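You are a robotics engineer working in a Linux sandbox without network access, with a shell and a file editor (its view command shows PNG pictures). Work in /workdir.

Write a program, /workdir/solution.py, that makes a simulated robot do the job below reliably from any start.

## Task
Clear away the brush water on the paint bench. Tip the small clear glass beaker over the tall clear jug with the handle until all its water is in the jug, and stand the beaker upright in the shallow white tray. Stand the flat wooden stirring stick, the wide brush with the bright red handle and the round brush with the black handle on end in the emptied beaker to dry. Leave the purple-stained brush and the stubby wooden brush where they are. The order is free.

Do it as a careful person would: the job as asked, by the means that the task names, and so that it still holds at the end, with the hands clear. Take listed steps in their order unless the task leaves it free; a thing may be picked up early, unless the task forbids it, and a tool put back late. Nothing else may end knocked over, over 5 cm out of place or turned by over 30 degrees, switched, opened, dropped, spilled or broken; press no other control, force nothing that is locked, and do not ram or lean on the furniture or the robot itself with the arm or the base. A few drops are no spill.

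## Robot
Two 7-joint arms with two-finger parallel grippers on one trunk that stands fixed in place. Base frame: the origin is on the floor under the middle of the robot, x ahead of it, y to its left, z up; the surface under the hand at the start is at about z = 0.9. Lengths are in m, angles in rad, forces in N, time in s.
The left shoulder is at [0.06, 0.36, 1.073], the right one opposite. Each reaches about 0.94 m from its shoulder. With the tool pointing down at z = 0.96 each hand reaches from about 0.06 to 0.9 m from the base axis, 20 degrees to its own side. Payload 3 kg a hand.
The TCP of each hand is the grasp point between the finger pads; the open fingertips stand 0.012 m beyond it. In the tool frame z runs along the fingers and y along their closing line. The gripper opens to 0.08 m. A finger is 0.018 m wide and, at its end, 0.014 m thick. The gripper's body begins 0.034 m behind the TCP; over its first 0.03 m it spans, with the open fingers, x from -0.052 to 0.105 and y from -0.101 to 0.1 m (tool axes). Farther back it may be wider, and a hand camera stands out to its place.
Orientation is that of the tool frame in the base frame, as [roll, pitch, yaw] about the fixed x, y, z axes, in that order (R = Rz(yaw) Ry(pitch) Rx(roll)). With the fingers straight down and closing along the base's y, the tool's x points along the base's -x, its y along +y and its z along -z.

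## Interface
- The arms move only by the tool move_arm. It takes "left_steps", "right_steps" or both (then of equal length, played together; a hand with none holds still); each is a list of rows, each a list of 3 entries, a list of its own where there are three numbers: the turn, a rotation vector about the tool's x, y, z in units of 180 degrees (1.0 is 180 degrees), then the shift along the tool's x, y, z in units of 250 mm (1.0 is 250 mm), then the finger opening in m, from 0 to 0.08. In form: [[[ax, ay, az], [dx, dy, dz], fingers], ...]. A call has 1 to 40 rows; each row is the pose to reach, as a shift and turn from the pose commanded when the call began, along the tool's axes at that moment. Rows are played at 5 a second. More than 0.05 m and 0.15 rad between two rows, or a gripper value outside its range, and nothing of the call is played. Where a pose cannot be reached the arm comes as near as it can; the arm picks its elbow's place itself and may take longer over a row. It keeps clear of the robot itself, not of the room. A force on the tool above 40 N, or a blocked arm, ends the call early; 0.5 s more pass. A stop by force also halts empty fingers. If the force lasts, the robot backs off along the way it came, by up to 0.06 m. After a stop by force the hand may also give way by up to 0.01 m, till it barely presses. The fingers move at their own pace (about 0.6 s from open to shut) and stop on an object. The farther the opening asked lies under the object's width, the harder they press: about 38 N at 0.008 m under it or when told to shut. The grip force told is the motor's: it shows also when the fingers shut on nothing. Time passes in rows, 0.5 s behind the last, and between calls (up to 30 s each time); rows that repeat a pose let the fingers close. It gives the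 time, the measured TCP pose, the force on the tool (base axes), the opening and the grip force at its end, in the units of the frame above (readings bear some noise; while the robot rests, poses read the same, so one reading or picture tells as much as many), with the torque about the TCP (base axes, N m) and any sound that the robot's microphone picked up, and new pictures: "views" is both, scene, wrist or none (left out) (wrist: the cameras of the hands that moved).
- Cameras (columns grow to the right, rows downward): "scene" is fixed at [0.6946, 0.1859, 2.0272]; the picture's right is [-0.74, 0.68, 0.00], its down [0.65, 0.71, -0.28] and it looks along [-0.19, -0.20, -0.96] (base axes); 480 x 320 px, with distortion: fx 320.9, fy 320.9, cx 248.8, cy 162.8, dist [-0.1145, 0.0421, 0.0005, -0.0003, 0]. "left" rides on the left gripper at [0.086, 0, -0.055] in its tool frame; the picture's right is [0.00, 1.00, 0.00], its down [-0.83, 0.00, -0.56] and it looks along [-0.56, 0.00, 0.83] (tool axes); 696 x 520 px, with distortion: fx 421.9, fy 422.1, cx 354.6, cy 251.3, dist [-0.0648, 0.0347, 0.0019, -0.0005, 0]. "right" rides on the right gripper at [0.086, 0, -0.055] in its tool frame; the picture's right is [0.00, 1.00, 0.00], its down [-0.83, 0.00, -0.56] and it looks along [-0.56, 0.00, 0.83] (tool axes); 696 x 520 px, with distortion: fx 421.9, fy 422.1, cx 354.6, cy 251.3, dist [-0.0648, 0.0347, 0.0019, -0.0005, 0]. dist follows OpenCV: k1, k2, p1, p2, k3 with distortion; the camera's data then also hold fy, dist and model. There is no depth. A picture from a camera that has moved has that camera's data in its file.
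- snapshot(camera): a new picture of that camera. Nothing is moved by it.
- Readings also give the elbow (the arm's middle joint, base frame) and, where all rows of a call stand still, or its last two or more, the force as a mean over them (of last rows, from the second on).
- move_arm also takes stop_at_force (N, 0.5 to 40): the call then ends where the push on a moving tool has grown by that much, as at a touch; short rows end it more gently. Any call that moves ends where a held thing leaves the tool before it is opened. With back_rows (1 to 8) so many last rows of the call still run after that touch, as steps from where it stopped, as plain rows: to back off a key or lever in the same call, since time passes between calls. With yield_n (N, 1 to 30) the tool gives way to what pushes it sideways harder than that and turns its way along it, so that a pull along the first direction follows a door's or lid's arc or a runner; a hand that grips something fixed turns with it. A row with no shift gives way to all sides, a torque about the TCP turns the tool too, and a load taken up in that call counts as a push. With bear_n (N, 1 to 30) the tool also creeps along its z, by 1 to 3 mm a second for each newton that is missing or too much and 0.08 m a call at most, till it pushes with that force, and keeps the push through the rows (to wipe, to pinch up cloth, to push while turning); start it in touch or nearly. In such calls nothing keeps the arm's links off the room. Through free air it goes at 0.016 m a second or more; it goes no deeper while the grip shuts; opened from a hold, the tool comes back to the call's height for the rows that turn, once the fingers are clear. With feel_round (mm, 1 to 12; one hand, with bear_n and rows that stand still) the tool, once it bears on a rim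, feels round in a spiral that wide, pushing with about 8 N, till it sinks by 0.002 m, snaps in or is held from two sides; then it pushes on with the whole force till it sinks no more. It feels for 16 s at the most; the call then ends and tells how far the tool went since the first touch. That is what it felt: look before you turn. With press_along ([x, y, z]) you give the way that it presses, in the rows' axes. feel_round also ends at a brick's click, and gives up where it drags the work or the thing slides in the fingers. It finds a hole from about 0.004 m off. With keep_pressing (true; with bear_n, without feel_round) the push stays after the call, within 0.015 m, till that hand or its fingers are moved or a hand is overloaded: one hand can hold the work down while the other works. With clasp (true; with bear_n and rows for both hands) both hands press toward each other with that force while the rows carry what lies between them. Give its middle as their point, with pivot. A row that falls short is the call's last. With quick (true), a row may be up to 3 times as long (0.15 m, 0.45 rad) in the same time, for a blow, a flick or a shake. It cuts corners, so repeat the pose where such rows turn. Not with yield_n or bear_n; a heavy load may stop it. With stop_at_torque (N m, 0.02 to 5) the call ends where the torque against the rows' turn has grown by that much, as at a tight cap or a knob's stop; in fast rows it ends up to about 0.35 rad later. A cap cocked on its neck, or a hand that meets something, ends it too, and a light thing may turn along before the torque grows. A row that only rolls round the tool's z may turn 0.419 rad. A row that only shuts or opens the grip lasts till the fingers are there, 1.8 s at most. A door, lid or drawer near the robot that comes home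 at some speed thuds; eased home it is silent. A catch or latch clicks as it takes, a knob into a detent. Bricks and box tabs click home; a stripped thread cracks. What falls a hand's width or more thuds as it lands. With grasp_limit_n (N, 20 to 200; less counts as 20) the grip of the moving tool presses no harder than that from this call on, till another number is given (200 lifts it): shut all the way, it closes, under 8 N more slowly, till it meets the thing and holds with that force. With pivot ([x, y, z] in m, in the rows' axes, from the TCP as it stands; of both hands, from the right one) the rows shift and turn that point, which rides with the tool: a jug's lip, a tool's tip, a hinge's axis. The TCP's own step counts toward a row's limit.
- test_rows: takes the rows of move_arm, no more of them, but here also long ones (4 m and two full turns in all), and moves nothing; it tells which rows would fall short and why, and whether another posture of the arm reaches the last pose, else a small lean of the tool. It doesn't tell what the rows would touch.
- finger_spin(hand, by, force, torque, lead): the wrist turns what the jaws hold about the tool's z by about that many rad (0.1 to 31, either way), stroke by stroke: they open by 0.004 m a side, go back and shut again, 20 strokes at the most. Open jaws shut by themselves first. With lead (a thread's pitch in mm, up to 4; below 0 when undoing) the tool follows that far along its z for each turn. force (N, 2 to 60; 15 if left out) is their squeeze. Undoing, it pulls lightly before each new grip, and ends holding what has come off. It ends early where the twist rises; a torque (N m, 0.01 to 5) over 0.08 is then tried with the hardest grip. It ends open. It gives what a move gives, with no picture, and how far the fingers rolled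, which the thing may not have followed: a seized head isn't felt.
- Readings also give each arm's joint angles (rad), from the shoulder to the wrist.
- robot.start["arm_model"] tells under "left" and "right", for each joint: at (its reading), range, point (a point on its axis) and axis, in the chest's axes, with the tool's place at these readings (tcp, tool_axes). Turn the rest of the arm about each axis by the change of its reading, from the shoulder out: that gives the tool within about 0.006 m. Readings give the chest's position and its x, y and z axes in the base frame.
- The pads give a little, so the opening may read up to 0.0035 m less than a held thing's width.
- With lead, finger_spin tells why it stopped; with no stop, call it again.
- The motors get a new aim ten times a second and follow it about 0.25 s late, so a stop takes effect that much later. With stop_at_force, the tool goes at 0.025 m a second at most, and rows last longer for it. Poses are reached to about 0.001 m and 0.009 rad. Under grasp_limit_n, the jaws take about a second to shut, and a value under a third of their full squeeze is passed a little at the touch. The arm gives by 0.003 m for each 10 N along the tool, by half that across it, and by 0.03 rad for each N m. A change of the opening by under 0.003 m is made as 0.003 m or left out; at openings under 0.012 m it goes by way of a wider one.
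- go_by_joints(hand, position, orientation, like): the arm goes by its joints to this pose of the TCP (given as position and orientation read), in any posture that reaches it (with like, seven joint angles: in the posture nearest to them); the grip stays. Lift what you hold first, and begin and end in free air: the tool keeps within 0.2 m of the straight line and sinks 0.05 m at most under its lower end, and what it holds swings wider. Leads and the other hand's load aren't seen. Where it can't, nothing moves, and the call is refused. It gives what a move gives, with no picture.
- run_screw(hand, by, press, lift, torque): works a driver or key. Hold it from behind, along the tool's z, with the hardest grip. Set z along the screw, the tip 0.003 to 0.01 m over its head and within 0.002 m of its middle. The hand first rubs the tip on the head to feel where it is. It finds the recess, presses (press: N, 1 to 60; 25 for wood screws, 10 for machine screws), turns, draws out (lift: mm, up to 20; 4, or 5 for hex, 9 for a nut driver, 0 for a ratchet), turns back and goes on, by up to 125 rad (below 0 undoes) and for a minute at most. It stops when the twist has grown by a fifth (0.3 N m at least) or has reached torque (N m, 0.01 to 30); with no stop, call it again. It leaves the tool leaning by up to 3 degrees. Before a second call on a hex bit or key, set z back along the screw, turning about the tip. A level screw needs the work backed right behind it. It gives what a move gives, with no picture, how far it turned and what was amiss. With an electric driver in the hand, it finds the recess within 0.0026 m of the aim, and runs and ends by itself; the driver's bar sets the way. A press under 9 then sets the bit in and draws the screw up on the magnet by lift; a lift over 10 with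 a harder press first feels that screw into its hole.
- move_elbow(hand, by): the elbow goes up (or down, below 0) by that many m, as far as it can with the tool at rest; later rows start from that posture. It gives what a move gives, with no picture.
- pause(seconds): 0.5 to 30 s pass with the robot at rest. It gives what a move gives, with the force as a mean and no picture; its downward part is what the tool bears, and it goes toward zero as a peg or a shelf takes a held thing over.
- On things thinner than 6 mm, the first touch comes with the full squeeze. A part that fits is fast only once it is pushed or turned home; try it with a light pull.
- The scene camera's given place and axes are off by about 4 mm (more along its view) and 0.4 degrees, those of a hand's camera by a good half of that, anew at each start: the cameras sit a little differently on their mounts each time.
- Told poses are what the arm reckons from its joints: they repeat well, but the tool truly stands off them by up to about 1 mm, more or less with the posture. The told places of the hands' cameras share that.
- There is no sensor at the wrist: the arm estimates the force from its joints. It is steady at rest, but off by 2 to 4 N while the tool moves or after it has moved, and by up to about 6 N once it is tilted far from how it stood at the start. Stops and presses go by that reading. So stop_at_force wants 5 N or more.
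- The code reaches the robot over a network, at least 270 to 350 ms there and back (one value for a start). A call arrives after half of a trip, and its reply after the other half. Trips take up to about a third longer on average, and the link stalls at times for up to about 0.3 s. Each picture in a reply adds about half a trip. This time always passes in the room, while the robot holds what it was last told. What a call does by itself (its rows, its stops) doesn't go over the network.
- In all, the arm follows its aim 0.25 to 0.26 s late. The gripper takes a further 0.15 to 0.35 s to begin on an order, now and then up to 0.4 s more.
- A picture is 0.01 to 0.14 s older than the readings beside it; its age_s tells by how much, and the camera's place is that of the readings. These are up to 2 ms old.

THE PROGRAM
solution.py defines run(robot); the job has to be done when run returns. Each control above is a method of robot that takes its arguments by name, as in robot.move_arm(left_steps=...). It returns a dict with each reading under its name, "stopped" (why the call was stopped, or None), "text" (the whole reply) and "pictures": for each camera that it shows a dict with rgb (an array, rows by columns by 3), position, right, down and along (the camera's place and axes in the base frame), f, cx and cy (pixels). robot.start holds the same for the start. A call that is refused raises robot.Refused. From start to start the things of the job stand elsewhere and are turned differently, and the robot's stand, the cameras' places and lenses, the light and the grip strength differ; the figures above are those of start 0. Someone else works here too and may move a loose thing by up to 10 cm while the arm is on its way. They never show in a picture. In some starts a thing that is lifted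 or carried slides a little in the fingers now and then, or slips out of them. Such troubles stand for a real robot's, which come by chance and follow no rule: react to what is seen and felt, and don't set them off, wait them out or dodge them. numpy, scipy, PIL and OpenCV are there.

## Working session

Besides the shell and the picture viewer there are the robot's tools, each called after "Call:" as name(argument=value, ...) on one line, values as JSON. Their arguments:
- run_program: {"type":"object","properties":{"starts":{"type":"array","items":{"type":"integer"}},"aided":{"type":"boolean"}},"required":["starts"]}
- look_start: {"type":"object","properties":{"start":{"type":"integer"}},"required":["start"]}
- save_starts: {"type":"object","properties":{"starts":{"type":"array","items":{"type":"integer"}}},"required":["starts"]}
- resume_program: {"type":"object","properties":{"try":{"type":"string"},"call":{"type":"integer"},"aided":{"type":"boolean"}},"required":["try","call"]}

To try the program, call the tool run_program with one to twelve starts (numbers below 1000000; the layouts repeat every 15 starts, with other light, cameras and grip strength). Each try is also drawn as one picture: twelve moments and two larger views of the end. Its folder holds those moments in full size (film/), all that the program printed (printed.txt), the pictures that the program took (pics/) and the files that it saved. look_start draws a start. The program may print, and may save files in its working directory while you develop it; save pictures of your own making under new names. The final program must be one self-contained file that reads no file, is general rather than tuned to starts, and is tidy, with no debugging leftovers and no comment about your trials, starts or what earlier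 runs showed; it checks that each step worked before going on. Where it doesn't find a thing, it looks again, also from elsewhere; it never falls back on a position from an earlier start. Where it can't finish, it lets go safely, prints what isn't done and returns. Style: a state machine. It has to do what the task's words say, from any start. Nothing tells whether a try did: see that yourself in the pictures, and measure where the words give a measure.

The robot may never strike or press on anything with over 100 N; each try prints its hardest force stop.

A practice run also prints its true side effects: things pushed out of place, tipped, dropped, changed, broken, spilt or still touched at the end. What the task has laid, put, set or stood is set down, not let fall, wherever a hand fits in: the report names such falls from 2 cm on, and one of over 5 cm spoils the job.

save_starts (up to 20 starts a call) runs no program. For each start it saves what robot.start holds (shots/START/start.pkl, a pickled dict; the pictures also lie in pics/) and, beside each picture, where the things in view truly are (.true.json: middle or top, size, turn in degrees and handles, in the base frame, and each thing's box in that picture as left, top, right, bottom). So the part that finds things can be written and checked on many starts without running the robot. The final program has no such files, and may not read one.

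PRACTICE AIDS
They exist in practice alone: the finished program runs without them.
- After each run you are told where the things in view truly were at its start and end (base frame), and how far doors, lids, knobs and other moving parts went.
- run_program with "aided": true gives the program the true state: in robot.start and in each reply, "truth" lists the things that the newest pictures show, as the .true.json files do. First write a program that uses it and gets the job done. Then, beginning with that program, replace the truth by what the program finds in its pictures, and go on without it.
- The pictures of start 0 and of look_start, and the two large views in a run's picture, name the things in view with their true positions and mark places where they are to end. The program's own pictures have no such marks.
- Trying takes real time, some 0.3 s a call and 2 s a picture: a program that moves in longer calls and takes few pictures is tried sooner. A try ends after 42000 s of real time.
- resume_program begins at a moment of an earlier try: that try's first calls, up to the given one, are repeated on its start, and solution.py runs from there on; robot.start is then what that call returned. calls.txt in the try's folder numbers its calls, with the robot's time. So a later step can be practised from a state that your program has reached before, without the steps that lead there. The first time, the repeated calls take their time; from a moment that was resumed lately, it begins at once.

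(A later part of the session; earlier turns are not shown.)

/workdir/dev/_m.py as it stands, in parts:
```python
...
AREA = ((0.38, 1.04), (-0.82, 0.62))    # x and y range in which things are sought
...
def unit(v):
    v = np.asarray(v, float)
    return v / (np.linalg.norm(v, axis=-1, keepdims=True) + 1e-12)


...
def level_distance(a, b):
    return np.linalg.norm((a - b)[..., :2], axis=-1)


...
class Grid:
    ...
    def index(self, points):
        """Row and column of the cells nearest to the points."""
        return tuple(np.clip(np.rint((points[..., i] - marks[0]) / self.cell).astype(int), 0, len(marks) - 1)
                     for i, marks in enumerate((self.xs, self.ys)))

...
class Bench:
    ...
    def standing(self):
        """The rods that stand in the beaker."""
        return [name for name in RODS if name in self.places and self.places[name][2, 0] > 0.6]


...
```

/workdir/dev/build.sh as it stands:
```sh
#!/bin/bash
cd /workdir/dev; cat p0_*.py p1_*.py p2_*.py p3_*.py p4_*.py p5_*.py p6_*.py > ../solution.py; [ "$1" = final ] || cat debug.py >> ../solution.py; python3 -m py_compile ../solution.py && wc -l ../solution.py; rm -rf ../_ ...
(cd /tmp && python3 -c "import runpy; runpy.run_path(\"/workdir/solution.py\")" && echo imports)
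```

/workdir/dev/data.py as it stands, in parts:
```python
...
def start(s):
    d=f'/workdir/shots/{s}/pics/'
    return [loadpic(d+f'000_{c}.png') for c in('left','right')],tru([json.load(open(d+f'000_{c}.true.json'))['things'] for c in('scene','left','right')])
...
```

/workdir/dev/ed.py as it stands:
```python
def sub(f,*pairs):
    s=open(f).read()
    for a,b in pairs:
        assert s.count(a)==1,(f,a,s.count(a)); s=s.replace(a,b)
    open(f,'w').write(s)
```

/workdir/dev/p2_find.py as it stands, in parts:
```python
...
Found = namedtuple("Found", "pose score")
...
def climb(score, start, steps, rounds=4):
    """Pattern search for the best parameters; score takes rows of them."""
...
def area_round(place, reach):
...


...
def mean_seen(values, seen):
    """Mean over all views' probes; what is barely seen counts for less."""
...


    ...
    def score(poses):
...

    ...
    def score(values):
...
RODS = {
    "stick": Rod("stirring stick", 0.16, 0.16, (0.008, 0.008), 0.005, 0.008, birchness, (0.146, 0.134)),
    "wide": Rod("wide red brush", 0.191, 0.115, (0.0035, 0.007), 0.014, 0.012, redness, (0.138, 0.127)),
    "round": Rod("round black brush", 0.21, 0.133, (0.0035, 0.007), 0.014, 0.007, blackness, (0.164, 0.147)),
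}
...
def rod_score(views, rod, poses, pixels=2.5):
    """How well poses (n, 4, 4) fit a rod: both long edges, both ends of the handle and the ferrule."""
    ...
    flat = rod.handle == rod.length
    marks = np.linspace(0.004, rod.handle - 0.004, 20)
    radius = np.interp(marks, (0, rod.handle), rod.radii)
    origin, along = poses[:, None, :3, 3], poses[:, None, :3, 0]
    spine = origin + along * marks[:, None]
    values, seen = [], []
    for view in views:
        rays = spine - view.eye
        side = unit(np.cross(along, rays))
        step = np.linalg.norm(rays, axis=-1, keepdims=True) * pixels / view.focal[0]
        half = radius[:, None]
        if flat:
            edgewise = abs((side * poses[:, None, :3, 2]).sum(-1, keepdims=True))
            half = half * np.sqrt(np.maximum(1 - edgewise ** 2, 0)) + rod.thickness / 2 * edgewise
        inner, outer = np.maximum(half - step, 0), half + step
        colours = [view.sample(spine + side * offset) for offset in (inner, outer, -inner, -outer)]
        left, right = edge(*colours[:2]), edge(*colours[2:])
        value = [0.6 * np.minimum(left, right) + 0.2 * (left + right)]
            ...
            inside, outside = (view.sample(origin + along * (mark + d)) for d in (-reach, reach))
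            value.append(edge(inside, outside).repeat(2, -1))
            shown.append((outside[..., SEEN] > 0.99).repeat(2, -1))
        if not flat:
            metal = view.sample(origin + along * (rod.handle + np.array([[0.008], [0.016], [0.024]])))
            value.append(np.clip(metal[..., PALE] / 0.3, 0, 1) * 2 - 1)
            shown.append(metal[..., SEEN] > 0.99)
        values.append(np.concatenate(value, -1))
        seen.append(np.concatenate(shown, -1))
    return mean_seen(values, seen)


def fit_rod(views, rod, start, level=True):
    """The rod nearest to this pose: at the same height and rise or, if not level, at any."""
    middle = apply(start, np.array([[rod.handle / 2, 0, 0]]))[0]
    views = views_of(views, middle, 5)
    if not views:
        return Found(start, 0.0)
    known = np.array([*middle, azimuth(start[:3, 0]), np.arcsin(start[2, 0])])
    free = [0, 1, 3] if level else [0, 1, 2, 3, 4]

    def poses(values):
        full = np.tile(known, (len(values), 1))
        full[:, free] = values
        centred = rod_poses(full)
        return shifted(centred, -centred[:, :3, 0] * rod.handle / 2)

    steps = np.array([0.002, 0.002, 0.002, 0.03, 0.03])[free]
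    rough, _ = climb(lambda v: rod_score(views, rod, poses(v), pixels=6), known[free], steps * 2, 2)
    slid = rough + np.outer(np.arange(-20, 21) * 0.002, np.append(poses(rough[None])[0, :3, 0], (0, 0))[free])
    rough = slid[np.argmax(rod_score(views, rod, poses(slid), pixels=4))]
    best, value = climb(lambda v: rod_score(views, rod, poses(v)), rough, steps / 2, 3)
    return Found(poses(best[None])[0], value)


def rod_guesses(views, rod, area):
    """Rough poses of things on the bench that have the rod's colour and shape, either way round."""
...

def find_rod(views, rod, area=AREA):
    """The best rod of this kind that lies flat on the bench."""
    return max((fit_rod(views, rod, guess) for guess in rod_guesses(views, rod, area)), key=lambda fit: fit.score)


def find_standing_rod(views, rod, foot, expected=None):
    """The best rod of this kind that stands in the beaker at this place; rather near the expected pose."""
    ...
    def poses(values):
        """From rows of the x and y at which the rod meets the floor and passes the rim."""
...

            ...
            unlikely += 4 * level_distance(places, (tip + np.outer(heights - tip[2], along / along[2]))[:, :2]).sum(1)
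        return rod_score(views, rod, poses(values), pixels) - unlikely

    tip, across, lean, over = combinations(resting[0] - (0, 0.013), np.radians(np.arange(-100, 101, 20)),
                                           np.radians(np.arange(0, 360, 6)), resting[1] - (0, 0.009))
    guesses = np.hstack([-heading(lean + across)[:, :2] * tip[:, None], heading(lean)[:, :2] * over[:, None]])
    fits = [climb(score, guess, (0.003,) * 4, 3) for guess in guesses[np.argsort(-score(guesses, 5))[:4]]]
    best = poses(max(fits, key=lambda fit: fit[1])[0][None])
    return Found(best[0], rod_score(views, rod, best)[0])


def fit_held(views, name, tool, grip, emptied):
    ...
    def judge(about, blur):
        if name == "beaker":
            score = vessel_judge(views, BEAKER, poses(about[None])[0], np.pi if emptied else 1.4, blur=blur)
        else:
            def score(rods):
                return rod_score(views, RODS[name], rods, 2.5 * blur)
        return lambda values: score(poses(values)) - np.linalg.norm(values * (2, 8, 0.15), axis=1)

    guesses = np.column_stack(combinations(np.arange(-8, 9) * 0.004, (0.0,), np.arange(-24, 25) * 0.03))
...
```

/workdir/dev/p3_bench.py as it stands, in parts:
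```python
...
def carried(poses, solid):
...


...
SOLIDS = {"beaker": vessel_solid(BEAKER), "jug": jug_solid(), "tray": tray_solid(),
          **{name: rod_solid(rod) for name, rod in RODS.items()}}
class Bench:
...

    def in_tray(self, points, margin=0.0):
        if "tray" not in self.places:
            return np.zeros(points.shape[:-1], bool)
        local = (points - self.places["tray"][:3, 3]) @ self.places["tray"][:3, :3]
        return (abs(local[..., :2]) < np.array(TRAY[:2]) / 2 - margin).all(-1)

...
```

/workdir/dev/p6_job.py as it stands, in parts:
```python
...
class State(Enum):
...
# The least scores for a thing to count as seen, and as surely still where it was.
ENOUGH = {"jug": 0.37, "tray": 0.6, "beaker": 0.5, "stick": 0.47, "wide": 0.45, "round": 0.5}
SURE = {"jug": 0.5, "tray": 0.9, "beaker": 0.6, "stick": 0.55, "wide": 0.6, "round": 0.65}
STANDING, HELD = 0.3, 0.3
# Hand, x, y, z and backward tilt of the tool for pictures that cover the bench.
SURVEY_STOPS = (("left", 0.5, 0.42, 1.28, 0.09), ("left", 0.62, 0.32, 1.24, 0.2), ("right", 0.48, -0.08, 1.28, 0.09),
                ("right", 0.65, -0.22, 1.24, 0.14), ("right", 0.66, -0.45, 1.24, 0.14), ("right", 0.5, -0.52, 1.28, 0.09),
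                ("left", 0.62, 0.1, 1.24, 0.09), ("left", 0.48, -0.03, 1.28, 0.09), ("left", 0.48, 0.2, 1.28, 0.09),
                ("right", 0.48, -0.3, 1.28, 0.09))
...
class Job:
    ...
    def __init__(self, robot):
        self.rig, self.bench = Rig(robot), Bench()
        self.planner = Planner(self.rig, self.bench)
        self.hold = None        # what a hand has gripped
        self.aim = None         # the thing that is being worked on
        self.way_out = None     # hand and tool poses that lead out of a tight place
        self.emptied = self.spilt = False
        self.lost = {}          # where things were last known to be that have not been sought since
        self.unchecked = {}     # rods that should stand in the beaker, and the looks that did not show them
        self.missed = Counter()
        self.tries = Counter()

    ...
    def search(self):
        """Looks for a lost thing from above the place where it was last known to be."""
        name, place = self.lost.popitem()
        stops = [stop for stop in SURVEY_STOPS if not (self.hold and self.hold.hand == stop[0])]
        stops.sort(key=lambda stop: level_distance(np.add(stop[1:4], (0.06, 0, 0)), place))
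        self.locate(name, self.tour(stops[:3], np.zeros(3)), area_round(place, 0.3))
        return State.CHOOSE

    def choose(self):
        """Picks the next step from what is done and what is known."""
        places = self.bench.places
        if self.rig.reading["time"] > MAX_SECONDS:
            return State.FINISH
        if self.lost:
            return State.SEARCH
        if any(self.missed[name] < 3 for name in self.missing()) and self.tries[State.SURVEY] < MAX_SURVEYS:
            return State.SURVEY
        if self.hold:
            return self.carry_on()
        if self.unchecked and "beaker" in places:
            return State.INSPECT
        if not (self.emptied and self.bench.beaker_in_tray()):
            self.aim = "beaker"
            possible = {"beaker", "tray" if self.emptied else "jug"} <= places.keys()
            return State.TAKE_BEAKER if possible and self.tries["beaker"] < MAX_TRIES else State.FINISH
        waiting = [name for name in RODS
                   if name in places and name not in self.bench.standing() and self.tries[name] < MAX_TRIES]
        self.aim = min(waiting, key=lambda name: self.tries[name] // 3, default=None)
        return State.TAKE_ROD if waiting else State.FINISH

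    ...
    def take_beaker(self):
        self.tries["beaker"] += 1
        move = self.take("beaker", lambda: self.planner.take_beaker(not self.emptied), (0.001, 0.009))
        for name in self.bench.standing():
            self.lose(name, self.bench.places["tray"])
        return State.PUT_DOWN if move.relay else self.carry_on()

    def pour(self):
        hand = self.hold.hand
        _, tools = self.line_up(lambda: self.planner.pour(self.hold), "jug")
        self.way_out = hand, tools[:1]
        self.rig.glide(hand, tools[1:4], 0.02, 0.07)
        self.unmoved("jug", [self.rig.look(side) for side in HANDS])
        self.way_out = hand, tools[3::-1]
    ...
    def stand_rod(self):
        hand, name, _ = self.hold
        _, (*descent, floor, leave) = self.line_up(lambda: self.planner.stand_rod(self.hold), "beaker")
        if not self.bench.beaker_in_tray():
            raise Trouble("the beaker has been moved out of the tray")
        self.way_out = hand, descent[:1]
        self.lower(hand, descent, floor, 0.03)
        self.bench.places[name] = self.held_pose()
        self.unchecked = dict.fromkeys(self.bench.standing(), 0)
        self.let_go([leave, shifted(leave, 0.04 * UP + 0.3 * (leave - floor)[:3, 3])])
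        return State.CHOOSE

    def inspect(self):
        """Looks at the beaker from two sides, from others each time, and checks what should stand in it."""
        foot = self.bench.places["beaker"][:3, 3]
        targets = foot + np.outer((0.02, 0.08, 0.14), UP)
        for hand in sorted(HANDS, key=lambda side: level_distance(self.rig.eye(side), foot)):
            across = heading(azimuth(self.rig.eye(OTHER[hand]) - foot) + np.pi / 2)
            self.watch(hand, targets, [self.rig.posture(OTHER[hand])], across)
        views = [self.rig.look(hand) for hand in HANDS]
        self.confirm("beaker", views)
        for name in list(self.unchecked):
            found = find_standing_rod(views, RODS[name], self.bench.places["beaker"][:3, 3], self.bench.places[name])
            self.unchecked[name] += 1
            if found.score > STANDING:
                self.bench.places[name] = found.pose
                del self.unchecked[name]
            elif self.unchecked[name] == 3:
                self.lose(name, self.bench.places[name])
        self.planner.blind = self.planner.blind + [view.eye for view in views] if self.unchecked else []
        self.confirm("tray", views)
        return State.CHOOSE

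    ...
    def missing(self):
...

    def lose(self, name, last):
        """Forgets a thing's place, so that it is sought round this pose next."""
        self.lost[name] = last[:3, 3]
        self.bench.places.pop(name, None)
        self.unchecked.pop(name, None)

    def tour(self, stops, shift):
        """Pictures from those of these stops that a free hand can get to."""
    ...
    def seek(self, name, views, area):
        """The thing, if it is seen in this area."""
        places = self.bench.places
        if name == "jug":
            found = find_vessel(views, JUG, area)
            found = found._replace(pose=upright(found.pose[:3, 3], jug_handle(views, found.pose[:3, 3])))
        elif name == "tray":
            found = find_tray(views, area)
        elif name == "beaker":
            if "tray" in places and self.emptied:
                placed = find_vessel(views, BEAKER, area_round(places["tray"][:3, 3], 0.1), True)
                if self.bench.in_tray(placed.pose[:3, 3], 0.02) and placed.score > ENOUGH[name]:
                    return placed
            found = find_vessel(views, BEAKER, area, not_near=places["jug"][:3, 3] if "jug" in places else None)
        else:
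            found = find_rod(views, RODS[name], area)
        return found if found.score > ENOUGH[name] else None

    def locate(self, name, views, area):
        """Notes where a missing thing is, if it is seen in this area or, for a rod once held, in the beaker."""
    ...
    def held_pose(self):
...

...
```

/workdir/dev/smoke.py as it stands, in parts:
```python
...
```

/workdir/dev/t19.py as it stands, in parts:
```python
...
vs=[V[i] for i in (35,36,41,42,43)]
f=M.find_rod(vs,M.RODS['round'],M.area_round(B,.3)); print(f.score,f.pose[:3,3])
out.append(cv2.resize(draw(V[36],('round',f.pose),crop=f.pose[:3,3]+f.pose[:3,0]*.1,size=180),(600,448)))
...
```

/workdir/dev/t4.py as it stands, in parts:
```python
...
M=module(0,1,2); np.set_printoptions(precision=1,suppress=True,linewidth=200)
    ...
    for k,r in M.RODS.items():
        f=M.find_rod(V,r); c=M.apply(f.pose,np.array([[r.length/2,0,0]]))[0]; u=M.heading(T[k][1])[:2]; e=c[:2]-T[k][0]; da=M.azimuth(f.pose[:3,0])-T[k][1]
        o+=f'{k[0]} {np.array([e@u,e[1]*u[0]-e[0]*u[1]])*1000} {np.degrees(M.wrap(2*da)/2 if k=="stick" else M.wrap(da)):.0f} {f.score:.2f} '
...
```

View /workdir/work/a.png

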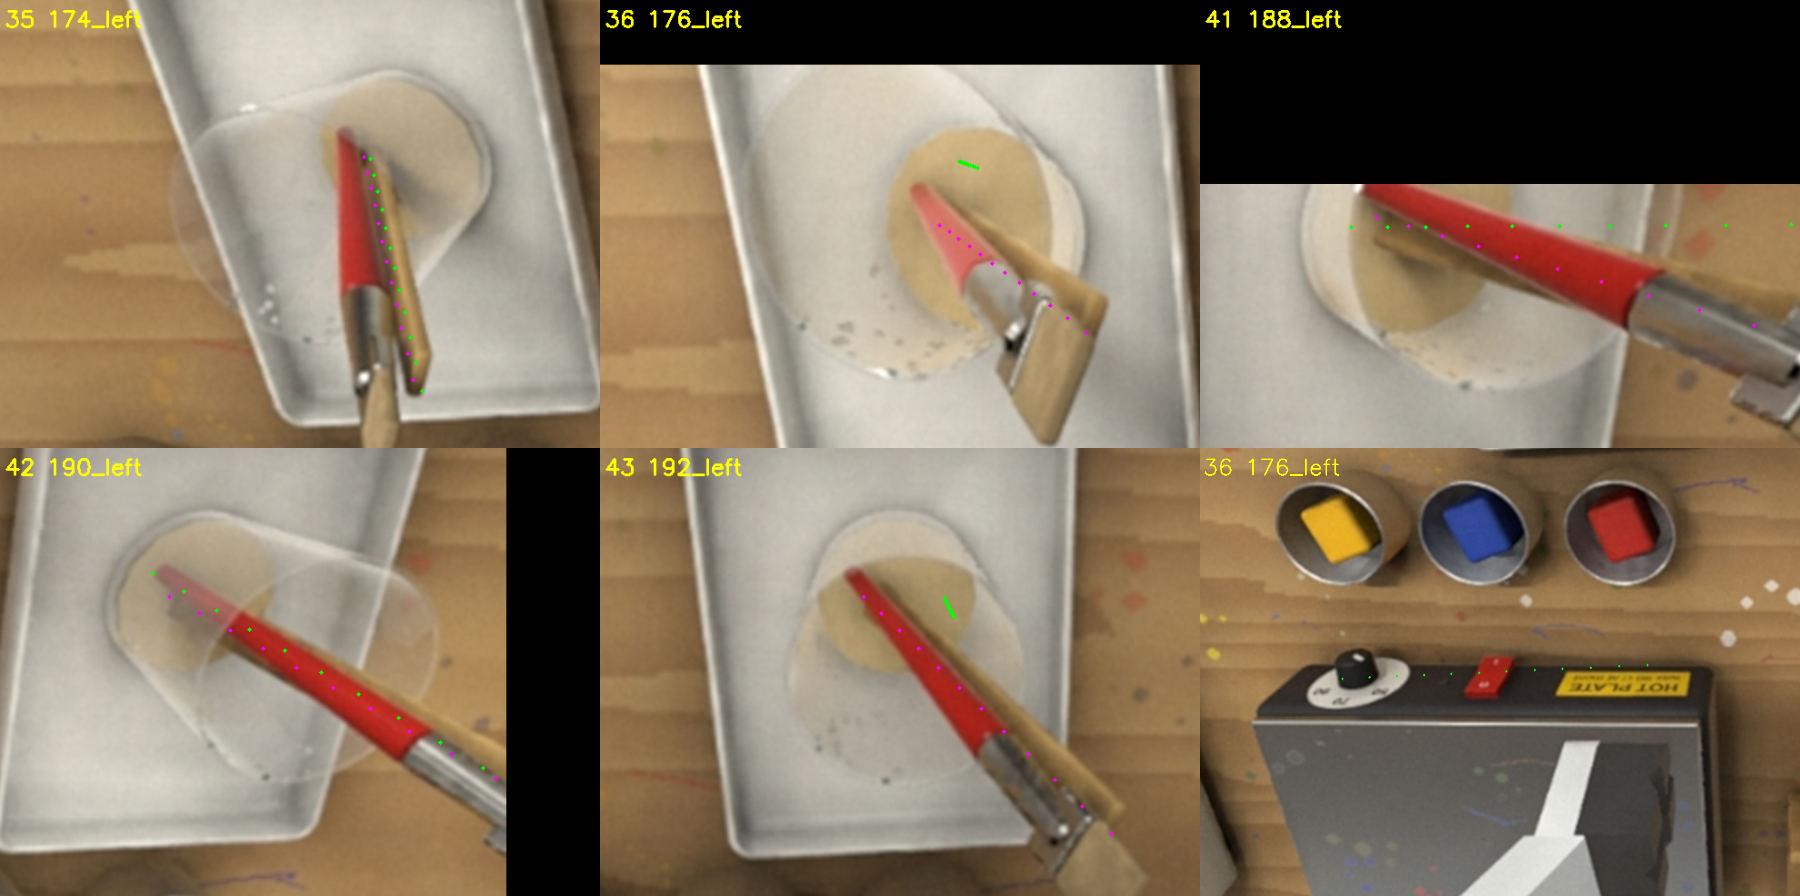

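```bash
cd /workdir/dev; python3 - <<'EOF'
from ed import sub
sub('p2_find.py',
('''        side = unit(np.cross(along, rays))
''','''        side = np.cross(along, unit(rays))
        side, sidelong = unit(side), np.linalg.norm(side, axis=-1).min(-1, keepdims=True) > 0.3
'''),
('''        seen.append(np.concatenate(shown, -1))
    return mean_seen(values, seen)
''','''        seen.append(np.concatenate(shown, -1) & sidelong)
    return mean_seen(values, seen)
'''),
('''def find_rod(views, rod, area=AREA):
    """The best rod of this kind that lies flat on the bench."""
    return max((fit_rod(views, rod, guess) for guess in rod_guesses(views, rod, area)), key=lambda fit: fit.score)
''','''def find_rod(views, rod, area, possible):
    """The best rod of this kind that lies flat on the bench, in a pose that is possible."""
    fits = [fit_rod(views, rod, guess) for guess in rod_guesses(views, rod, area)]
    return max((fit._replace(score=fit.score * possible(fit.pose)) for fit in fits), key=lambda fit: fit.score)
'''),
('''        return lambda values: score(poses(values)) - np.linalg.norm(values * (2, 8, 0.15), axis=1)
''','''        return lambda values: (score(poses(values)) - np.linalg.norm(values * (2, 8, 0.15), axis=1)
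                               - 6 * np.maximum(values[:, 0], 0))
'''))
sub('p3_bench.py',
('''    def in_tray(self, points, margin=0.0):''','''    def uncluttered(self, name, place):
        """Whether a thing can be here, where no tall thing without a model is known to be."""
        return self.heights[self.grid.index(carried(place, SOLIDS[name]))].mean() < 0.035

    def in_tray(self, points, margin=0.0):'''))
sub('p6_job.py',('find_rod(views, RODS[name], area)','find_rod(views, RODS[name], area, lambda place: self.bench.uncluttered(name, place))'))
sub('t4.py',('M.find_rod(V,r)','M.find_rod(V,r,M.AREA,lambda p:1)'))
sub('t19.py',('M.area_round(B,.3))','M.area_round(B,.3),lambda p:1)'))
EOF
export OMP_NUM_THREADS=1; python3 t4.py s > /tmp/f1.txt & (sleep 2; python3 t19.py; python3 t11.py); wait; cat /tmp/f1.txt
```

```text
35 0.8698889414469401 [3 3 4] [0.387] [14  9 12]
36 0.3056543668111165 [16  9 11] [0.] [14  9 12]
41 0.4032744963963826 [ 8 15 26] [0.25] [14  9 12]
42 0.20609076817830405 [13  6 10] [0.058] [14  9 12]
43 0.38039664427439374 [17 11 12] [0.187] [14  9 12]
0.3536026818411691 [0.821 0.276 0.907]
[0, 1] B 0.45 [-82.  90.] | s- 0.27 0.27  | w- 0.11 0.11  | r- 0.23 0.23  
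[1, 8] B 0.32 [  95. -100.] | s- 0.30 0.13  | w- 0.11 0.11  | r- 0.19 0.19  
[6, 7] B 0.80 [-2. -0.] | s- 0.15 0.15  | w- 0.11 0.11  | r- 0.11 0.11  
[14, 15] B 0.70 [2. 3.] | s+ 0.54 0.64 [3 4 8] | w- 0.11 0.11  | r- 0.11 0.11  
[14] B 0.68 [-3.  2.] | s+ 0.74 0.74 [37 12 22] | w- 0.11 0.11  | r- 0.15 0.15  
[16, 17] B 0.78 [-2.  2.] | s+ 0.79 0.87 [2 3 4] | w- 0.11 0.11  | r- 0.11 0.11  
[17, 24] B 0.78 [-2.  1.] | s+ 0.68 0.75 [2 2 4] | w- 0.11 0.11  | r- 0.12 0.13  
[22, 23] B 0.74 [-3. -0.] | s+ 0.84 0.84 [34 15 24] | w- 0.11 0.11  | r- 0.11 0.11  
[29] B 0.71 [-2. -1.] | s+ 0.84 0.84 [23  7  6] | w- 0.18 0.18  | r- 0.11 0.11  
[31] B 0.69 [-2. -1.] | s+ 0.84 0.84 [25  8  6] | w- 0.23 0.23  | r- 0.11 0.11  
[32, 33] B 0.62 [-1. -1.] | s+ 0.64 0.87 [25  5  6] | w+ 0.69 0.77 [31  5 20] | r- 0.21 0.23  
[33] B 0.62 [-1. -1.] | s+ 0.87 0.87 [25  7  4] | w+ 0.87 0.87 [32  4 31] | r- 0.21 0.21  
[35, 36] B 0.63 [-1.  2.] | s+ 0.88 0.88 [12  6  9] | w+ 0.76 0.76 [ 4  6 12] | r- 0.21 0.21  
[36, 43] B 0.69 [-1.  1.] | s+ 0.44 0.44 [35 31 62] | w+ 0.91 0.91 [ 4  5 10] | r- 0.23 0.23  
[41, 42] B 0.68 [-1. -1.] | s+ 0.29 0.4 [ 30  72 125] | w+ 0.71 0.9 [11 10 18] | r- 0.22 0.3  
[45, 46] B 0.72 [-0.  2.] | s+ 0.86 0.86 [27  6 14] | w+ 0.84 0.84 [36  4 38] | r- 0.21 0.21  
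[46, 53] B 0.74 [-1.  1.] | s+ 0.25 0.28 [29 11  4] | w+ 0.85 0.85 [49  9 55] | r- 0.14 0.17  
[51, 52] B 0.75 [-2. -0.] | s+ 0.24 0.24 [ 32  67 124] | w+ 0.64 0.67 [ 9  9 17] | r- 0.20 0.25  
[57, 64] B 0.77 [-1.  0.] | s+ 0.29 0.34 [15 17 19] | w+ 0.91 0.91 [ 8  5 16] | r- 0.27 0.27  
[97, 98] B 0.61 [-2.  0.] | s+ 0.45 0.81 [16  7 18] | w+ 0.56 0.58 [4 5 6] | r- 0.16 0.23  
[97] B 0.76 [-3. -3.] | s+ 0.17 0.17 [ 27  70 113] | w+ 0.60 0.6 [4 6 8] | r- 0.20 0.2  
[98] B 0.61 [-2.  2.] | s+ 0.85 0.85 [25  5 13] | w+ 0.88 0.88 [31  3 32] | r- 0.23 0.23  
[35, 36, 37, 38, 39, 40, 41, 42, 43, 44] B 0.66 [-1.  1.] | s+ 0.42 0.58 [18 16 16] | w+ 0.74 0.79 [4 4 5] | r- 0.22 0.28  
[16, 17, 18, 19, 20, 21, 22, 23, 24, 25] B 0.74 [-2.  1.] | s+ 0.70 0.86 [2 3 3] | w- 0.11 0.11  | r- 0.09 0.11  
[0, 1, 2, 3, 4, 5, 6, 7, 8, 9] B 0.78 [-2.  0.] | s- 0.15 0.15  | w- 0.11 0.11  | r- 0.11 0.11  
held [12] stick 0.19 [6 2 3] nominal [3 3 3]
held [13] stick 0.87 [4 4 4] nominal [3 3 3]
held [12, 13] stick 0.53 [7 2 3] nominal [3 3 3]
held [28] wide 0.83 [2 1 1] nominal [9 9 9]
held [29] wide 0.88 [8 8 8] nominal [9 9 9]
held [28, 29] wide 0.79 [4 2 1] nominal [9 9 9]
held [30, 31] wide 0.79 [6 6 6] nominal [7 7 7]
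10 stick 0.66 [2 2 3] before [3 3 3]
11 stick 0.55 [34 34 34] before [3 3 3]
26 wide 0.92 [5 5 5] before [2 2 2]
27 wide 0.89 [3 3 2] before [9 9 9]
34 round 0.89 [3 3 3] before [5 5 5]
96 round 0.88 [3 2 3] before [7 6 6]
15 j [0.3 2.1] 0.50 b [ 0.5 -1.7] 0.87 h 0 t [-1.5  2. ] 0 1.36 s [-0.8 -1. ] 0 0.66 w [-0.8 -0.3] 0 0.80 r [ 0.9 -2.4] -1 0.88  3 1 7
16 j [0.8 0.5] 0.66 b [-2.6 -1.2] 0.79 h 0 t [-0.5  1. ] 0 1.27 s [ 0.3 -0.4] 0 0.76 w [0.7 0.4] -1 0.90 r [1.2 1.2] 0 0.85  3 0 6
17 j [ 1.2 -2.3] 0.51 b [ 1.1 -3.2] 0.75 h 4 t [-4.5 -1. ] -0 1.30 s [-2.5 -1.4] -0 0.70 w [-0.7  0.8] -1 0.89 r [-2.5  0.9] -0 0.82  3 1 6
18 j [-2.4  2.5] 0.65 b [-4.9  1.3] 0.78 h 0 t [-6.   2.5] 1 1.29 s [ 3.4 -0.9] 0 0.79 w [ 0.5 -2.4] 0 0.90 r [ 3.  -0.9] -0 0.88  2 0 6
19 j [ 1.3 -2.7] 0.71 b [ 0.8 -1.1] 0.79 h 3 t [-2.5  1. ] 0 1.25 s [-2.1  1.5] -0 0.59 w [ 2.5 -0.1] 0 0.75 r [4.4 1.2] 1 0.87  2 0 6
20 j [-0.8  1.6] 0.64 b [1.5 0.4] 0.83 h 0 t [-2. -2.] 1 1.26 s [0.5 1.3] -0 0.63 w [3.8 0.6] 0 0.86 r [-2.3 -0.8] 0 0.88  2 0 5
21 j [-2.4 -0.3] 0.67 b [-1.7  1. ] 0.83 h 0 t [-1.5  0. ] -1 1.28 s [ 1.2 -1.1] 0 0.58 w [1.1 2.7] 0 0.85 r [3.2 1.3] -1 0.88  2 0 5
22 j [ 1.7 -1.4] 0.57 b [-1.6 -3.1] 0.75 h -4 t [-0.5  0.5] 0 1.30 s [0.7 0.8] 0 0.66 w [2.3 0.1] 0 0.90 r [ 2.8 -1.2] 0 0.83  2 0 5
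23 j [-0.8  4.7] 0.54 b [-0.6  3. ] 0.90 h 3 t [-1. -2.] 1 1.07 s [ 0.3 -0.7] 0 0.59 w [ 0.2 -2.1] 0 0.89 r [ 0.7 -3.4] -0 0.89  2 0 6
24 j [0.3 2.4] 0.68 b [-0.7  0.4] 0.80 h 0 t [ 1. -1.] -0 1.36 s [-1.4  0.9] -0 0.69 w [-1.1 -0.6] 0 0.91 r [-0.8 -1.4] -0 0.89  2 0 6
25 j [ 0.9 -2.7] 0.59 b [ 1.6 -1.6] 0.81 h -2 t [-3.  0.] -1 1.31 s [0.8 1.6] 0 0.61 w [ 0.8 -1.3] 0 0.70 r [ 0.3 -1.8] 1 0.84  2 0 6
26 j [-1.6  2.3] 0.57 b [-0.1 -0.2] 0.84 h -1 t [-4.  -2.5] -0 1.19 s [3.3 2.5] 0 0.72 w [1.8 0. ] 1 0.87 r [1.8 0.4] -0 0.85  2 1 6
27 j [1.9 1.5] 0.84 b [-0.7  0.3] 0.87 h -1 t [0.  1.5] -0 1.28 s [-0.5 -1. ] 0 0.84 w [0.1 1. ] 1 0.91 r [-0.  -0.5] -0 0.80  2 0 6
28 j [-0.2  0.6] 0.72 b [-0.9 -4.1] 0.85 h 0 t [-1.  0.] 0 1.26 s [-1.3 -0.6] -0 0.65 w [ 2.9 -1.8] -0 0.89 r [-1.6  1.7] 1 0.88  3 0 7
29 j [-1.2 -1. ] 0.61 b [-0.9 -2. ] 0.75 h -1 t [-0.5 -0.5] -0 1.33 s [1.7 0.5] 0 0.66 w [0.5 1.1] 0 0.91 r [3.6 2.4] 0 0.88  3 1 7
```

```bash
cd /workdir/dev; python3 - <<'EOF'
from ed import sub
sub('p2_find.py',
('''    slid = rough + np.outer(np.arange(-20, 21) * 0.002, np.append(poses(rough[None])[0, :3, 0], (0, 0))[free])
    rough = slid[np.argmax(rod_score(views, rod, poses(slid), pixels=4))]
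    best, value = climb(lambda v: rod_score(views, rod, poses(v)), rough, steps / 2, 3)
    return Found(poses(best[None])[0], value)
''','''    slid = rough + np.outer(np.arange(-20, 21) * 0.002, along)
    best, value = climb(lambda v: score(v, 2.5), slid[np.argmax(score(slid, 4))], steps / 2, 3)
    return Found(poses(best[None])[0], value)
'''),
('''    steps = np.array([0.002, 0.002, 0.002, 0.03, 0.03])[free]
    rough, _ = climb(lambda v: rod_score(views, rod, poses(v), pixels=6), known[free], steps * 2, 2)
''','''    def score(values, pixels):
        """Where its ends are not seen well, the rod had better stay where it was along its length."""
        return rod_score(views, rod, poses(values), pixels) - 3 * abs((values - known[free]) @ along)

    along, steps = np.append(start[:3, 0], (0, 0))[free], np.array([0.002, 0.002, 0.002, 0.03, 0.03])[free]
    rough, _ = climb(lambda v: score(v, 6), known[free], steps * 2, 2)
'''),
('''    return Found(best[0], rod_score(views, rod, best)[0])
''','''    plainest = max(rod_score([view], rod, best)[0] for view in views)
    return Found(best[0], max(rod_score(views, rod, best)[0], 0.7 * plainest))
'''))
sub('p6_job.py',
('''        """Looks for a lost thing from above the place where it was last known to be."""
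        name, place = self.lost.popitem()
        stops = [stop for stop in SURVEY_STOPS if not (self.hold and self.hold.hand == stop[0])]
        stops.sort(key=lambda stop: level_distance(np.add(stop[1:4], (0.06, 0, 0)), place))
        self.locate(name, self.tour(stops[:3], np.zeros(3)), area_round(place, 0.3))
        return State.CHOOSE
''','''        """Looks for what is missing from above the place where it was lost."""
        place, self.lost_at = self.lost_at, None
        stops = [stop for stop in SURVEY_STOPS if not (self.hold and self.hold.hand == stop[0])]
        stops.sort(key=lambda stop: level_distance(np.add(stop[1:4], (0.06, 0, 0)), place))
        views = self.tour(stops[:3], np.zeros(3))
        for name in self.missing():
            self.locate(name, views, area_round(place, 0.3))
        return State.CHOOSE
'''),
('''        self.lost = {}          # where things were last known to be that have not been sought since
        self.unchecked = {}     # rods that should stand in the beaker, and the looks that did not show them
''','''        self.lost_at = None     # where a thing was last known to be that has not been sought since
        self.unchecked = {}     # rods not yet seen to stand in the beaker, and the looks that did not show them
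'''),
('        if self.lost:\n','        if self.lost_at is not None:\n'),
('''        self.lost[name] = last[:3, 3]
        self.bench.places.pop(name, None)
        self.unchecked.pop(name, None)
''','''        self.lost_at = last[:3, 3]
        for gone in [name, *(self.bench.standing() if name == "beaker" else [])]:
            self.bench.places.pop(gone, None)
            self.unchecked.pop(gone, None)
'''),
('''        self.bench.places[name] = self.held_pose()
        self.unchecked = dict.fromkeys(self.bench.standing(), 0)
''','''        self.bench.places[name], self.unchecked[name] = self.held_pose(), 0
'''),
('''        for name in list(self.unchecked):
            found = find_standing_rod(views, RODS[name], self.bench.places["beaker"][:3, 3], self.bench.places[name])
            self.unchecked[name] += 1
            if found.score > STANDING:
                self.bench.places[name] = found.pose
                del self.unchecked[name]
            elif self.unchecked[name] == 3:
                self.lose(name, self.bench.places[name])
''','''        for name in self.bench.standing():
            found = find_standing_rod(views, RODS[name], self.bench.places["beaker"][:3, 3], self.bench.places[name])
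            if found.score > STANDING:
                self.bench.places[name] = found.pose
                self.unchecked.pop(name, None)
            elif name in self.unchecked:
                self.unchecked[name] += 1
                if self.unchecked[name] == 3:
                    self.lose(name, self.bench.places[name])
'''),
('"wide": 0.45, "round": 0.5}','"wide": 0.5, "round": 0.55}'),
('STANDING, HELD = 0.3, 0.3','STANDING, HELD = 0.33, 0.3'),
)
EOF
export OMP_NUM_THREADS=1; python3 t4.py s > /tmp/f1.txt & (sleep 2; python3 t11.py | tail -14;  ./build.sh; python3 smoke.py; tail -32 /tmp/log.txt | cut -c1-150); wait; cut -c70- /tmp/f1.txt
```

```text
[0, 1, 2, 3, 4, 5, 6, 7, 8, 9] B 0.78 [-2.  0.] | s- 0.15 0.15  | w- 0.11 0.11  | r- 0.11 0.11  
held [12] stick 0.19 [6 2 3] nominal [3 3 3]
held [13] stick 0.87 [4 4 4] nominal [3 3 3]
held [12, 13] stick 0.53 [7 2 3] nominal [3 3 3]
held [28] wide 0.83 [2 1 1] nominal [9 9 9]
held [29] wide 0.88 [8 8 8] nominal [9 9 9]
held [28, 29] wide 0.79 [4 2 1] nominal [9 9 9]
held [30, 31] wide 0.79 [6 6 6] nominal [7 7 7]
10 stick 0.67 [3 3 3] before [3 3 3]
11 stick 0.51 [2 2 3] before [3 3 3]
26 wide 0.92 [3 3 3] before [2 2 2]
27 wide 0.86 [3 3 2] before [9 9 9]
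34 round 0.88 [3 3 3] before [5 5 5]
96 round 0.87 [4 4 4] before [7 6 6]
1884 ../solution.py
imports
TAKE_ROD: the fingers did not close on the round
TAKE_ROD: the fingers did not close on the round
TAKE_ROD: the fingers did not close on the round
TAKE_ROD: the fingers did not close on the round
TAKE_ROD: the fingers did not close on the round
Not done: the round black brush is not seen to stand in the beaker
 360.9    1m   refit round [61] 0.89 at 0.505,-0.332,0.907 az 76 rise 0
 363.9    1m   refit round [62] 0.90 at 0.505,-0.332,0.907 az 76 rise 0
 366.4    1m   feel right [ 0. -0.  0.] 0
 368.1    1m   shut right 0.0 0
 368.1    1m !!! TROUBLE the fingers did not close on the round
 368.1    1m RECOVER round
 372.0    1m TAKE_ROD round
 379.2    1m   move left cost 3.5 az 76 grip [164.6   0.    7.1] dq 0.00
 380.1    1m   refit round [63] 0.89 at 0.505,-0.332,0.907 az 76 rise 0
 383.1    1m   refit round [64] 0.90 at 0.505,-0.333,0.907 az 76 rise 0
 385.6    1m   feel left [-0.  0. -0.] 0
 387.2    1m   shut left 0.0 0
 387.2    1m !!! TROUBLE the fingers did not close on the round
 387.2    1m RECOVER round
 391.3    1m TAKE_ROD round
 394.4    1m   move left cost 4.3 az 76 grip [147.6   0.    7.1] dq 0.00
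 395.3    1m   refit round [65] 0.89 at 0.505,-0.333,0.907 az 77 rise 0
 398.3    1m   refit round [66] 0.89 at 0.505,-0.333,0.907 az 77 rise 0
 400.8    1m   feel left [-0.  0. -0.] 0
 402.4    1m   shut left 0.0 0
 402.4    1m !!! TROUBLE the fingers did not close on the round
 402.4    1m RECOVER round
 406.3    1m TAKE_ROD round
 416.0    1m   move right cost 5.4 az 77 grip [165.7   0.    8.7] dq 0.00
 416.8    1m   refit round [67] 0.90 at 0.505,-0.333,0.907 az 76 rise 0
 419.8    1m   refit round [68] 0.90 at 0.505,-0.333,0.907 az 76 rise 0
 422.4    1m   feel right [ 0. -0.  0.] 0
 424.0    1m   shut right 0.0 0
 424.0    1m !!! TROUBLE the fingers did not close on the round
 424.0    1m RECOVER round
 427.9    1m FINISH None
 430.6    1m END ['the round black brush is not seen to stand in the beaker'] real 45s
.8 -1. ] 0 0.66 w [-1.  -0.4] 0 0.79 r [ 1.1 -2.3] -1 0.88  3 0 7
.1 -0.5] 0 0.75 w [0.7 0.4] -1 0.90 r [1.3 1.2] 0 0.85  3 0 6
[-2.5 -1.5] -0 0.70 w [-0.8  1. ] -1 0.89 r [-0.5  1. ] -0 0.82  3 1 6
 3.7 -1. ] 0 0.79 w [ 1.  -2.4] 0 0.89 r [ 3.5 -1. ] -0 0.88  3 0 6
-0.3  1.5] -0 0.58 w [ 0. -0.] 0 0.75 r [4.5 1.3] 1 0.87  3 1 6
1.3] -0 0.63 w [2.8 0.5] 0 0.86 r [-0.8 -0.8] 0 0.88  3 0 6
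[ 1.  -1.1] 0 0.58 w [1.1 2.7] 0 0.85 r [3.5 1.3] -1 0.88  2 0 6
[0.7 0.8] 0 0.66 w [2.8 0. ] 0 0.90 r [ 2.8 -1.2] 0 0.82  2 0 6
.8 -0.6] 0 0.58 w [-0.  -2.1] 0 0.89 r [ 1.5 -3.4] -0 0.89  3 0 6
9  1. ] -0 0.69 w [-1.3 -0.7] 0 0.91 r [ 1.5 -1.5] -0 0.89  3 0 6
0.6 1.7] 0 0.60 w [ 1.  -1.1] 0 0.70 r [ 0.6 -1.8] 1 0.84  3 1 6
 [3.3 2.5] 0 0.72 w [1.8 0. ] 1 0.87 r [2.  0.4] -0 0.84  2 0 6
. -1.] 0 0.84 w [-0.7  1. ] 1 0.91 r [-0.3 -0.5] -0 0.80  2 0 6
.3 -0.6] -0 0.65 w [ 3.5 -1.6] 0 0.88 r [-2.8  1.7] 1 0.88  2 1 6
 [1.7 0.5] 0 0.65 w [1.  0.9] 0 0.90 r [4.3 2.4] 0 0.88  3 1 6
```

Call:
run_program(starts=[31,35,36,40,44], aided=true)

```text
start 31: the program ran to its end; ended at 399 s after 194 calls; force stops 0; side effects: none; picture: runs/011_start31/film.png
truly, at the start (base frame, m): glue size beaker middle [0.914, -0.305, 0.945], turned -39.0 degrees; water jug middle [0.769, -0.053, 0.97], turned 42.0 degrees; white paint tray top [0.625, 0.348, 0.903], turned 0.0 degrees; stirring stick middle [0.545, 0.095, 0.902], turned 103.0 degrees; size beaker top [0.914, -0.305, 0.904], turned -39.0 degrees; wide wash brush middle [0.575, -0.104, 0.907], turned 157.0 degrees; big round brush middle [0.584, -0.238, 0.907], turned 24.0 degrees
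truly, at the end (base frame, m): glue size beaker middle [0.599, 0.335, 0.949], turned 2.0 degrees; water jug middle [0.769, -0.053, 0.97], turned 42.0 degrees; white paint tray top [0.625, 0.348, 0.903], turned 0.0 degrees; stirring stick middle [0.6, 0.354, 0.976], turned 76.0 degrees; size beaker top [0.599, 0.335, 0.908], turned 2.0 degrees; wide wash brush middle [0.619, 0.352, 1.001], turned 74.0 degrees; big round brush middle [0.584, -0.238, 0.907], turned 24.0 degrees
truly, parts that move: wax warmer switch turns from -7 (shut) to 7 (open) degrees: -7 at the start, -7 to -7 on the way, -7 at the end; white paint pump slides from 0 (shut) to 13 (open) mm: -0 at the start, -0 to -0 on the way, -0 at the end; wax warmer dial turns from 0 (shut) to 120 (open) degrees: 0 at the start, 0 to 0 on the way, 0 at the end; stirrer speed dial turns from 0 (shut) to 120 (open) degrees: 0 at the start, 0 to 0 on the way, 0 at the end; tube wringer sled slides from 0 (shut) to 75 (open) mm: 0 at the start, 0 to 0 on the way, 0 at the end; tube wringer roller turns from 0 (shut) to 200 (open) degrees: 0 at the start, 0 to 0 on the way, 0 at the end; tube wringer crank turns from 0 (shut) to 720 (open) degrees: 0 at the start, 0 to 0 on the way, 0 at the end; yellow paint pump slides from 0 (shut) to 13 (open) mm: -0 at the start, -0 to -0 on the way, -0 at the end
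TAKE_ROD: the round is not where it was
TAKE_ROD: the round is not where it was
TAKE_ROD: the round is not where it was
TAKE_ROD: the round is not where it was
TAKE_ROD: the round is not where it was
TAKE_ROD: the round is not where it was
Not done: the round black brush is not seen to stand in the beaker

start 35: the program ran to its end; ended at 407 s after 185 calls; force stops 0; side effects: none; picture: runs/011_start35/film.png
truly, at the start (base frame, m): glue size beaker middle [0.68, -0.235, 0.945], turned -97.0 degrees; water jug middle [0.749, 0.02, 0.97], turned 96.0 degrees; white paint tray top [0.556, 0.17, 0.903], turned 171.0 degrees; stirring stick middle [0.521, 0.026, 0.902], turned 178.0 degrees; size beaker top [0.68, -0.235, 0.904], turned -97.0 degrees; wide wash brush middle [0.518, -0.232, 0.907], turned -40.0 degrees; big round brush middle [0.537, -0.31, 0.907], turned 180.0 degrees; nearly spent green tube middle [0.612, -0.35, 0.908], turned -90.0 degrees; nearly spent red tube middle [0.612, -0.41, 0.908], turned -90.0 degrees
truly, at the end (base frame, m): glue size beaker middle [0.561, 0.173, 0.949], turned -48.0 degrees; water jug middle [0.749, 0.02, 0.97], turned 96.0 degrees; white paint tray top [0.556, 0.17, 0.903], turned 171.0 degrees; stirring stick middle [0.575, 0.186, 0.976], turned 58.0 degrees; size beaker top [0.561, 0.173, 0.908], turned -48.0 degrees; wide wash brush middle [0.562, 0.199, 1.0], turned 56.0 degrees; big round brush middle [0.537, -0.311, 0.907], turned 180.0 degrees
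truly, parts that move: wax warmer switch turns from -7 (shut) to 7 (open) degrees: -7 at the start, -7 to -7 on the way, -7 at the end; wax warmer dial turns from 0 (shut) to 120 (open) degrees: 0 at the start, 0 to 0 on the way, 0 at the end; stirrer speed dial turns from 0 (shut) to 120 (open) degrees: 0 at the start, 0 to 0 on the way, 0 at the end; tube wringer sled slides from 0 (shut) to 75 (open) mm: 0 at the start, 0 to 0 on the way, 0 at the end; tube wringer crank turns from 0 (shut) to 720 (open) degrees: 0 at the start, 0 to 0 on the way, 0 at the end; tube wringer roller turns from 0 (shut) to 200 (open) degrees: 0 at the start, 0 to 0 on the way, 0 at the end; brush washer crank turns from 0 (shut) to 360 (open) degrees: 0 at the start, 0 to 0 on the way, 0 at the end
TAKE_ROD: the round is not where it was
TAKE_ROD: the round is not where it was
TAKE_ROD: the round is not where it was
TAKE_ROD: the round is not where it was
TAKE_ROD: the round is not where it was
TAKE_ROD: the round is not where it was
Not done: the round black brush is not seen to stand in the beaker

start 36: the program ran to its end; ended at 466 s after 217 calls; force stops 0; side effects: none; picture: runs/011_start36/film.png
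truly, at the start (base frame, m): glue size beaker middle [0.813, -0.302, 0.945], turned -170.0 degrees; water jug middle [0.685, -0.116, 0.97], turned -102.0 degrees; white paint tray top [0.623, 0.234, 0.903], turned -80.0 degrees; stirring stick middle [0.562, -0.045, 0.902], turned -122.0 degrees; size beaker top [0.813, -0.302, 0.904], turned -170.0 degrees; wide wash brush middle [0.579, -0.289, 0.907], turned 32.0 degrees; big round brush middle [0.611, -0.574, 0.907], turned 180.0 degrees
truly, at the end (base frame, m): glue size beaker middle [0.62, 0.205, 0.949], turned -170.0 degrees; water jug middle [0.685, -0.116, 0.97], turned -102.0 degrees; white paint tray top [0.623, 0.234, 0.903], turned -80.0 degrees; stirring stick middle [0.601, 0.019, 0.902], turned -122.0 degrees; size beaker top [0.62, 0.205, 0.908], turned -170.0 degrees; wide wash brush middle [0.633, 0.228, 0.994], turned 60.0 degrees; big round brush middle [0.611, -0.574, 0.907], turned 180.0 degrees
truly, parts that move: wax warmer switch turns from -7 (shut) to 7 (open) degrees: -7 at the start, -7 to -7 on the way, -7 at the end; wax warmer dial turns from 0 (shut) to 120 (open) degrees: 0 at the start, 0 to 0 on the way, 0 at the end; stirrer speed dial turns from 0 (shut) to 120 (open) degrees: 0 at the start, 0 to 0 on the way, 0 at the end; tube wringer sled slides from 0 (shut) to 75 (open) mm: 0 at the start, 0 to 0 on the way, 0 at the end; tube wringer roller turns from 0 (shut) to 200 (open) degrees: 0 at the start, 0 to 0 on the way, 0 at the end; tube wringer crank turns from 0 (shut) to 720 (open) degrees: 0 at the start, 0 to 0 on the way, 0 at the end; palettes drawer slides from 0 (shut) to 331 (open) mm: 0 at the start, 0 to 0 on the way, 0 at the end
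TAKE_ROD: the fingers did not close on the stick
TAKE_ROD: the stick is not where it was
TAKE_ROD: the stick is not where it was
TAKE_ROD: the round has been moved
TAKE_ROD: the round has been moved
TAKE_ROD: the round has been moved
TAKE_ROD: the stick is not where it was
TAKE_ROD: the stick is not where it was
TAKE_ROD: the stick is not where it was
Not done: the stirring stick is not seen to stand in the beaker; the round black brush is not seen to stand in the beaker

start 40: the program ran to its end; ended at 280 s after 126 calls; force stops 0; side effects: none; picture: runs/011_start40/film.png
truly, at the start (base frame, m): glue size beaker middle [0.786, -0.233, 0.945], turned 104.0 degrees; water jug middle [0.721, -0.035, 0.97], turned -100.0 degrees; white paint tray top [0.559, 0.298, 0.903], turned 58.0 degrees; stirring stick middle [0.496, -0.017, 0.902], turned 101.0 degrees; size beaker top [0.786, -0.233, 0.904], turned 104.0 degrees; wide wash brush middle [0.562, -0.097, 0.907], turned 86.0 degrees; big round brush middle [0.5, -0.36, 0.907], turned 70.0 degrees; paint tray middle [0.559, 0.298, 0.912], turned 58.0 degrees
truly, at the end (base frame, m): glue size beaker middle [0.547, 0.265, 0.949], turned 144.0 degrees; water jug middle [0.721, -0.035, 0.97], turned -101.0 degrees; white paint tray top [0.559, 0.298, 0.903], turned 58.0 degrees; stirring stick middle [0.546, 0.287, 0.978], turned 61.0 degrees; size beaker top [0.547, 0.265, 0.908], turned 144.0 degrees; wide wash brush middle [0.567, 0.286, 1.001], turned 73.0 degrees; big round brush middle [0.562, 0.273, 1.01], turned 54.0 degrees; small canvas middle [0.58, 0.61, 0.909], turned -90.0 degrees
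truly, parts that move: wax warmer switch turns from -7 (shut) to 7 (open) degrees: -7 at the start, -7 to -7 on the way, -7 at the end; wax warmer dial turns from 0 (shut) to 120 (open) degrees: 0 at the start, 0 to 0 on the way, 0 at the end; tube wringer sled slides from 0 (shut) to 75 (open) mm: 0 at the start, 0 to 0 on the way, 0 at the end; stirrer speed dial turns from 0 (shut) to 120 (open) degrees: 0 at the start, 0 to 0 on the way, 0 at the end; tube wringer crank turns from 0 (shut) to 720 (open) degrees: 0 at the start, 0 to 0 on the way, 0 at the end; tube wringer roller turns from 0 (shut) to 200 (open) degrees: 0 at the start, 0 to 0 on the way, 0 at the end; palettes drawer slides from 0 (shut) to 331 (open) mm: 0 at the start, 0 to 0 on the way, 0 at the end
The job is done.

start 44: the program ran to its end; ended at 313 s after 141 calls; force stops 0; side effects: none; picture: runs/011_start44/film.png
truly, at the start (base frame, m): glue size beaker middle [0.667, -0.128, 0.945], turned -66.0 degrees; water jug middle [0.684, 0.045, 0.97], turned 175.0 degrees; white paint tray top [0.569, 0.287, 0.903], turned -81.0 degrees; stirring stick middle [0.529, 0.094, 0.902], turned -56.0 degrees; size beaker top [0.667, -0.128, 0.904], turned -66.0 degrees; wide wash brush middle [0.526, -0.044, 0.907], turned -164.0 degrees; big round brush middle [0.572, -0.476, 0.907], turned 177.0 degrees
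truly, at the end (base frame, m): glue size beaker middle [0.573, 0.251, 0.949], turned -44.0 degrees; water jug middle [0.684, 0.045, 0.97], turned 175.0 degrees; white paint tray top [0.569, 0.287, 0.903], turned -81.0 degrees; stirring stick middle [0.585, 0.275, 0.981], turned 28.0 degrees; size beaker top [0.573, 0.251, 0.908], turned -44.0 degrees; wide wash brush middle [0.599, 0.261, 1.001], turned 39.0 degrees; big round brush middle [0.6, 0.234, 1.006], turned -12.0 degrees; small canvas middle [0.58, 0.61, 0.909], turned -90.0 degrees
truly, parts that move: wax warmer switch turns from -7 (shut) to 7 (open) degrees: -7 at the start, -7 to -7 on the way, -7 at the end; wax warmer dial turns from 0 (shut) to 120 (open) degrees: 0 at the start, 0 to 0 on the way, 0 at the end; tube wringer sled slides from 0 (shut) to 75 (open) mm: 0 at the start, 0 to 0 on the way, 0 at the end; stirrer speed dial turns from 0 (shut) to 120 (open) degrees: 0 at the start, 0 to 0 on the way, 0 at the end; tube wringer crank turns from 0 (shut) to 720 (open) degrees: 0 at the start, 0 to 0 on the way, 0 at the end; tube wringer roller turns from 0 (shut) to 200 (open) degrees: 0 at the start, 0 to 0 on the way, 0 at the end
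The job is done.
```

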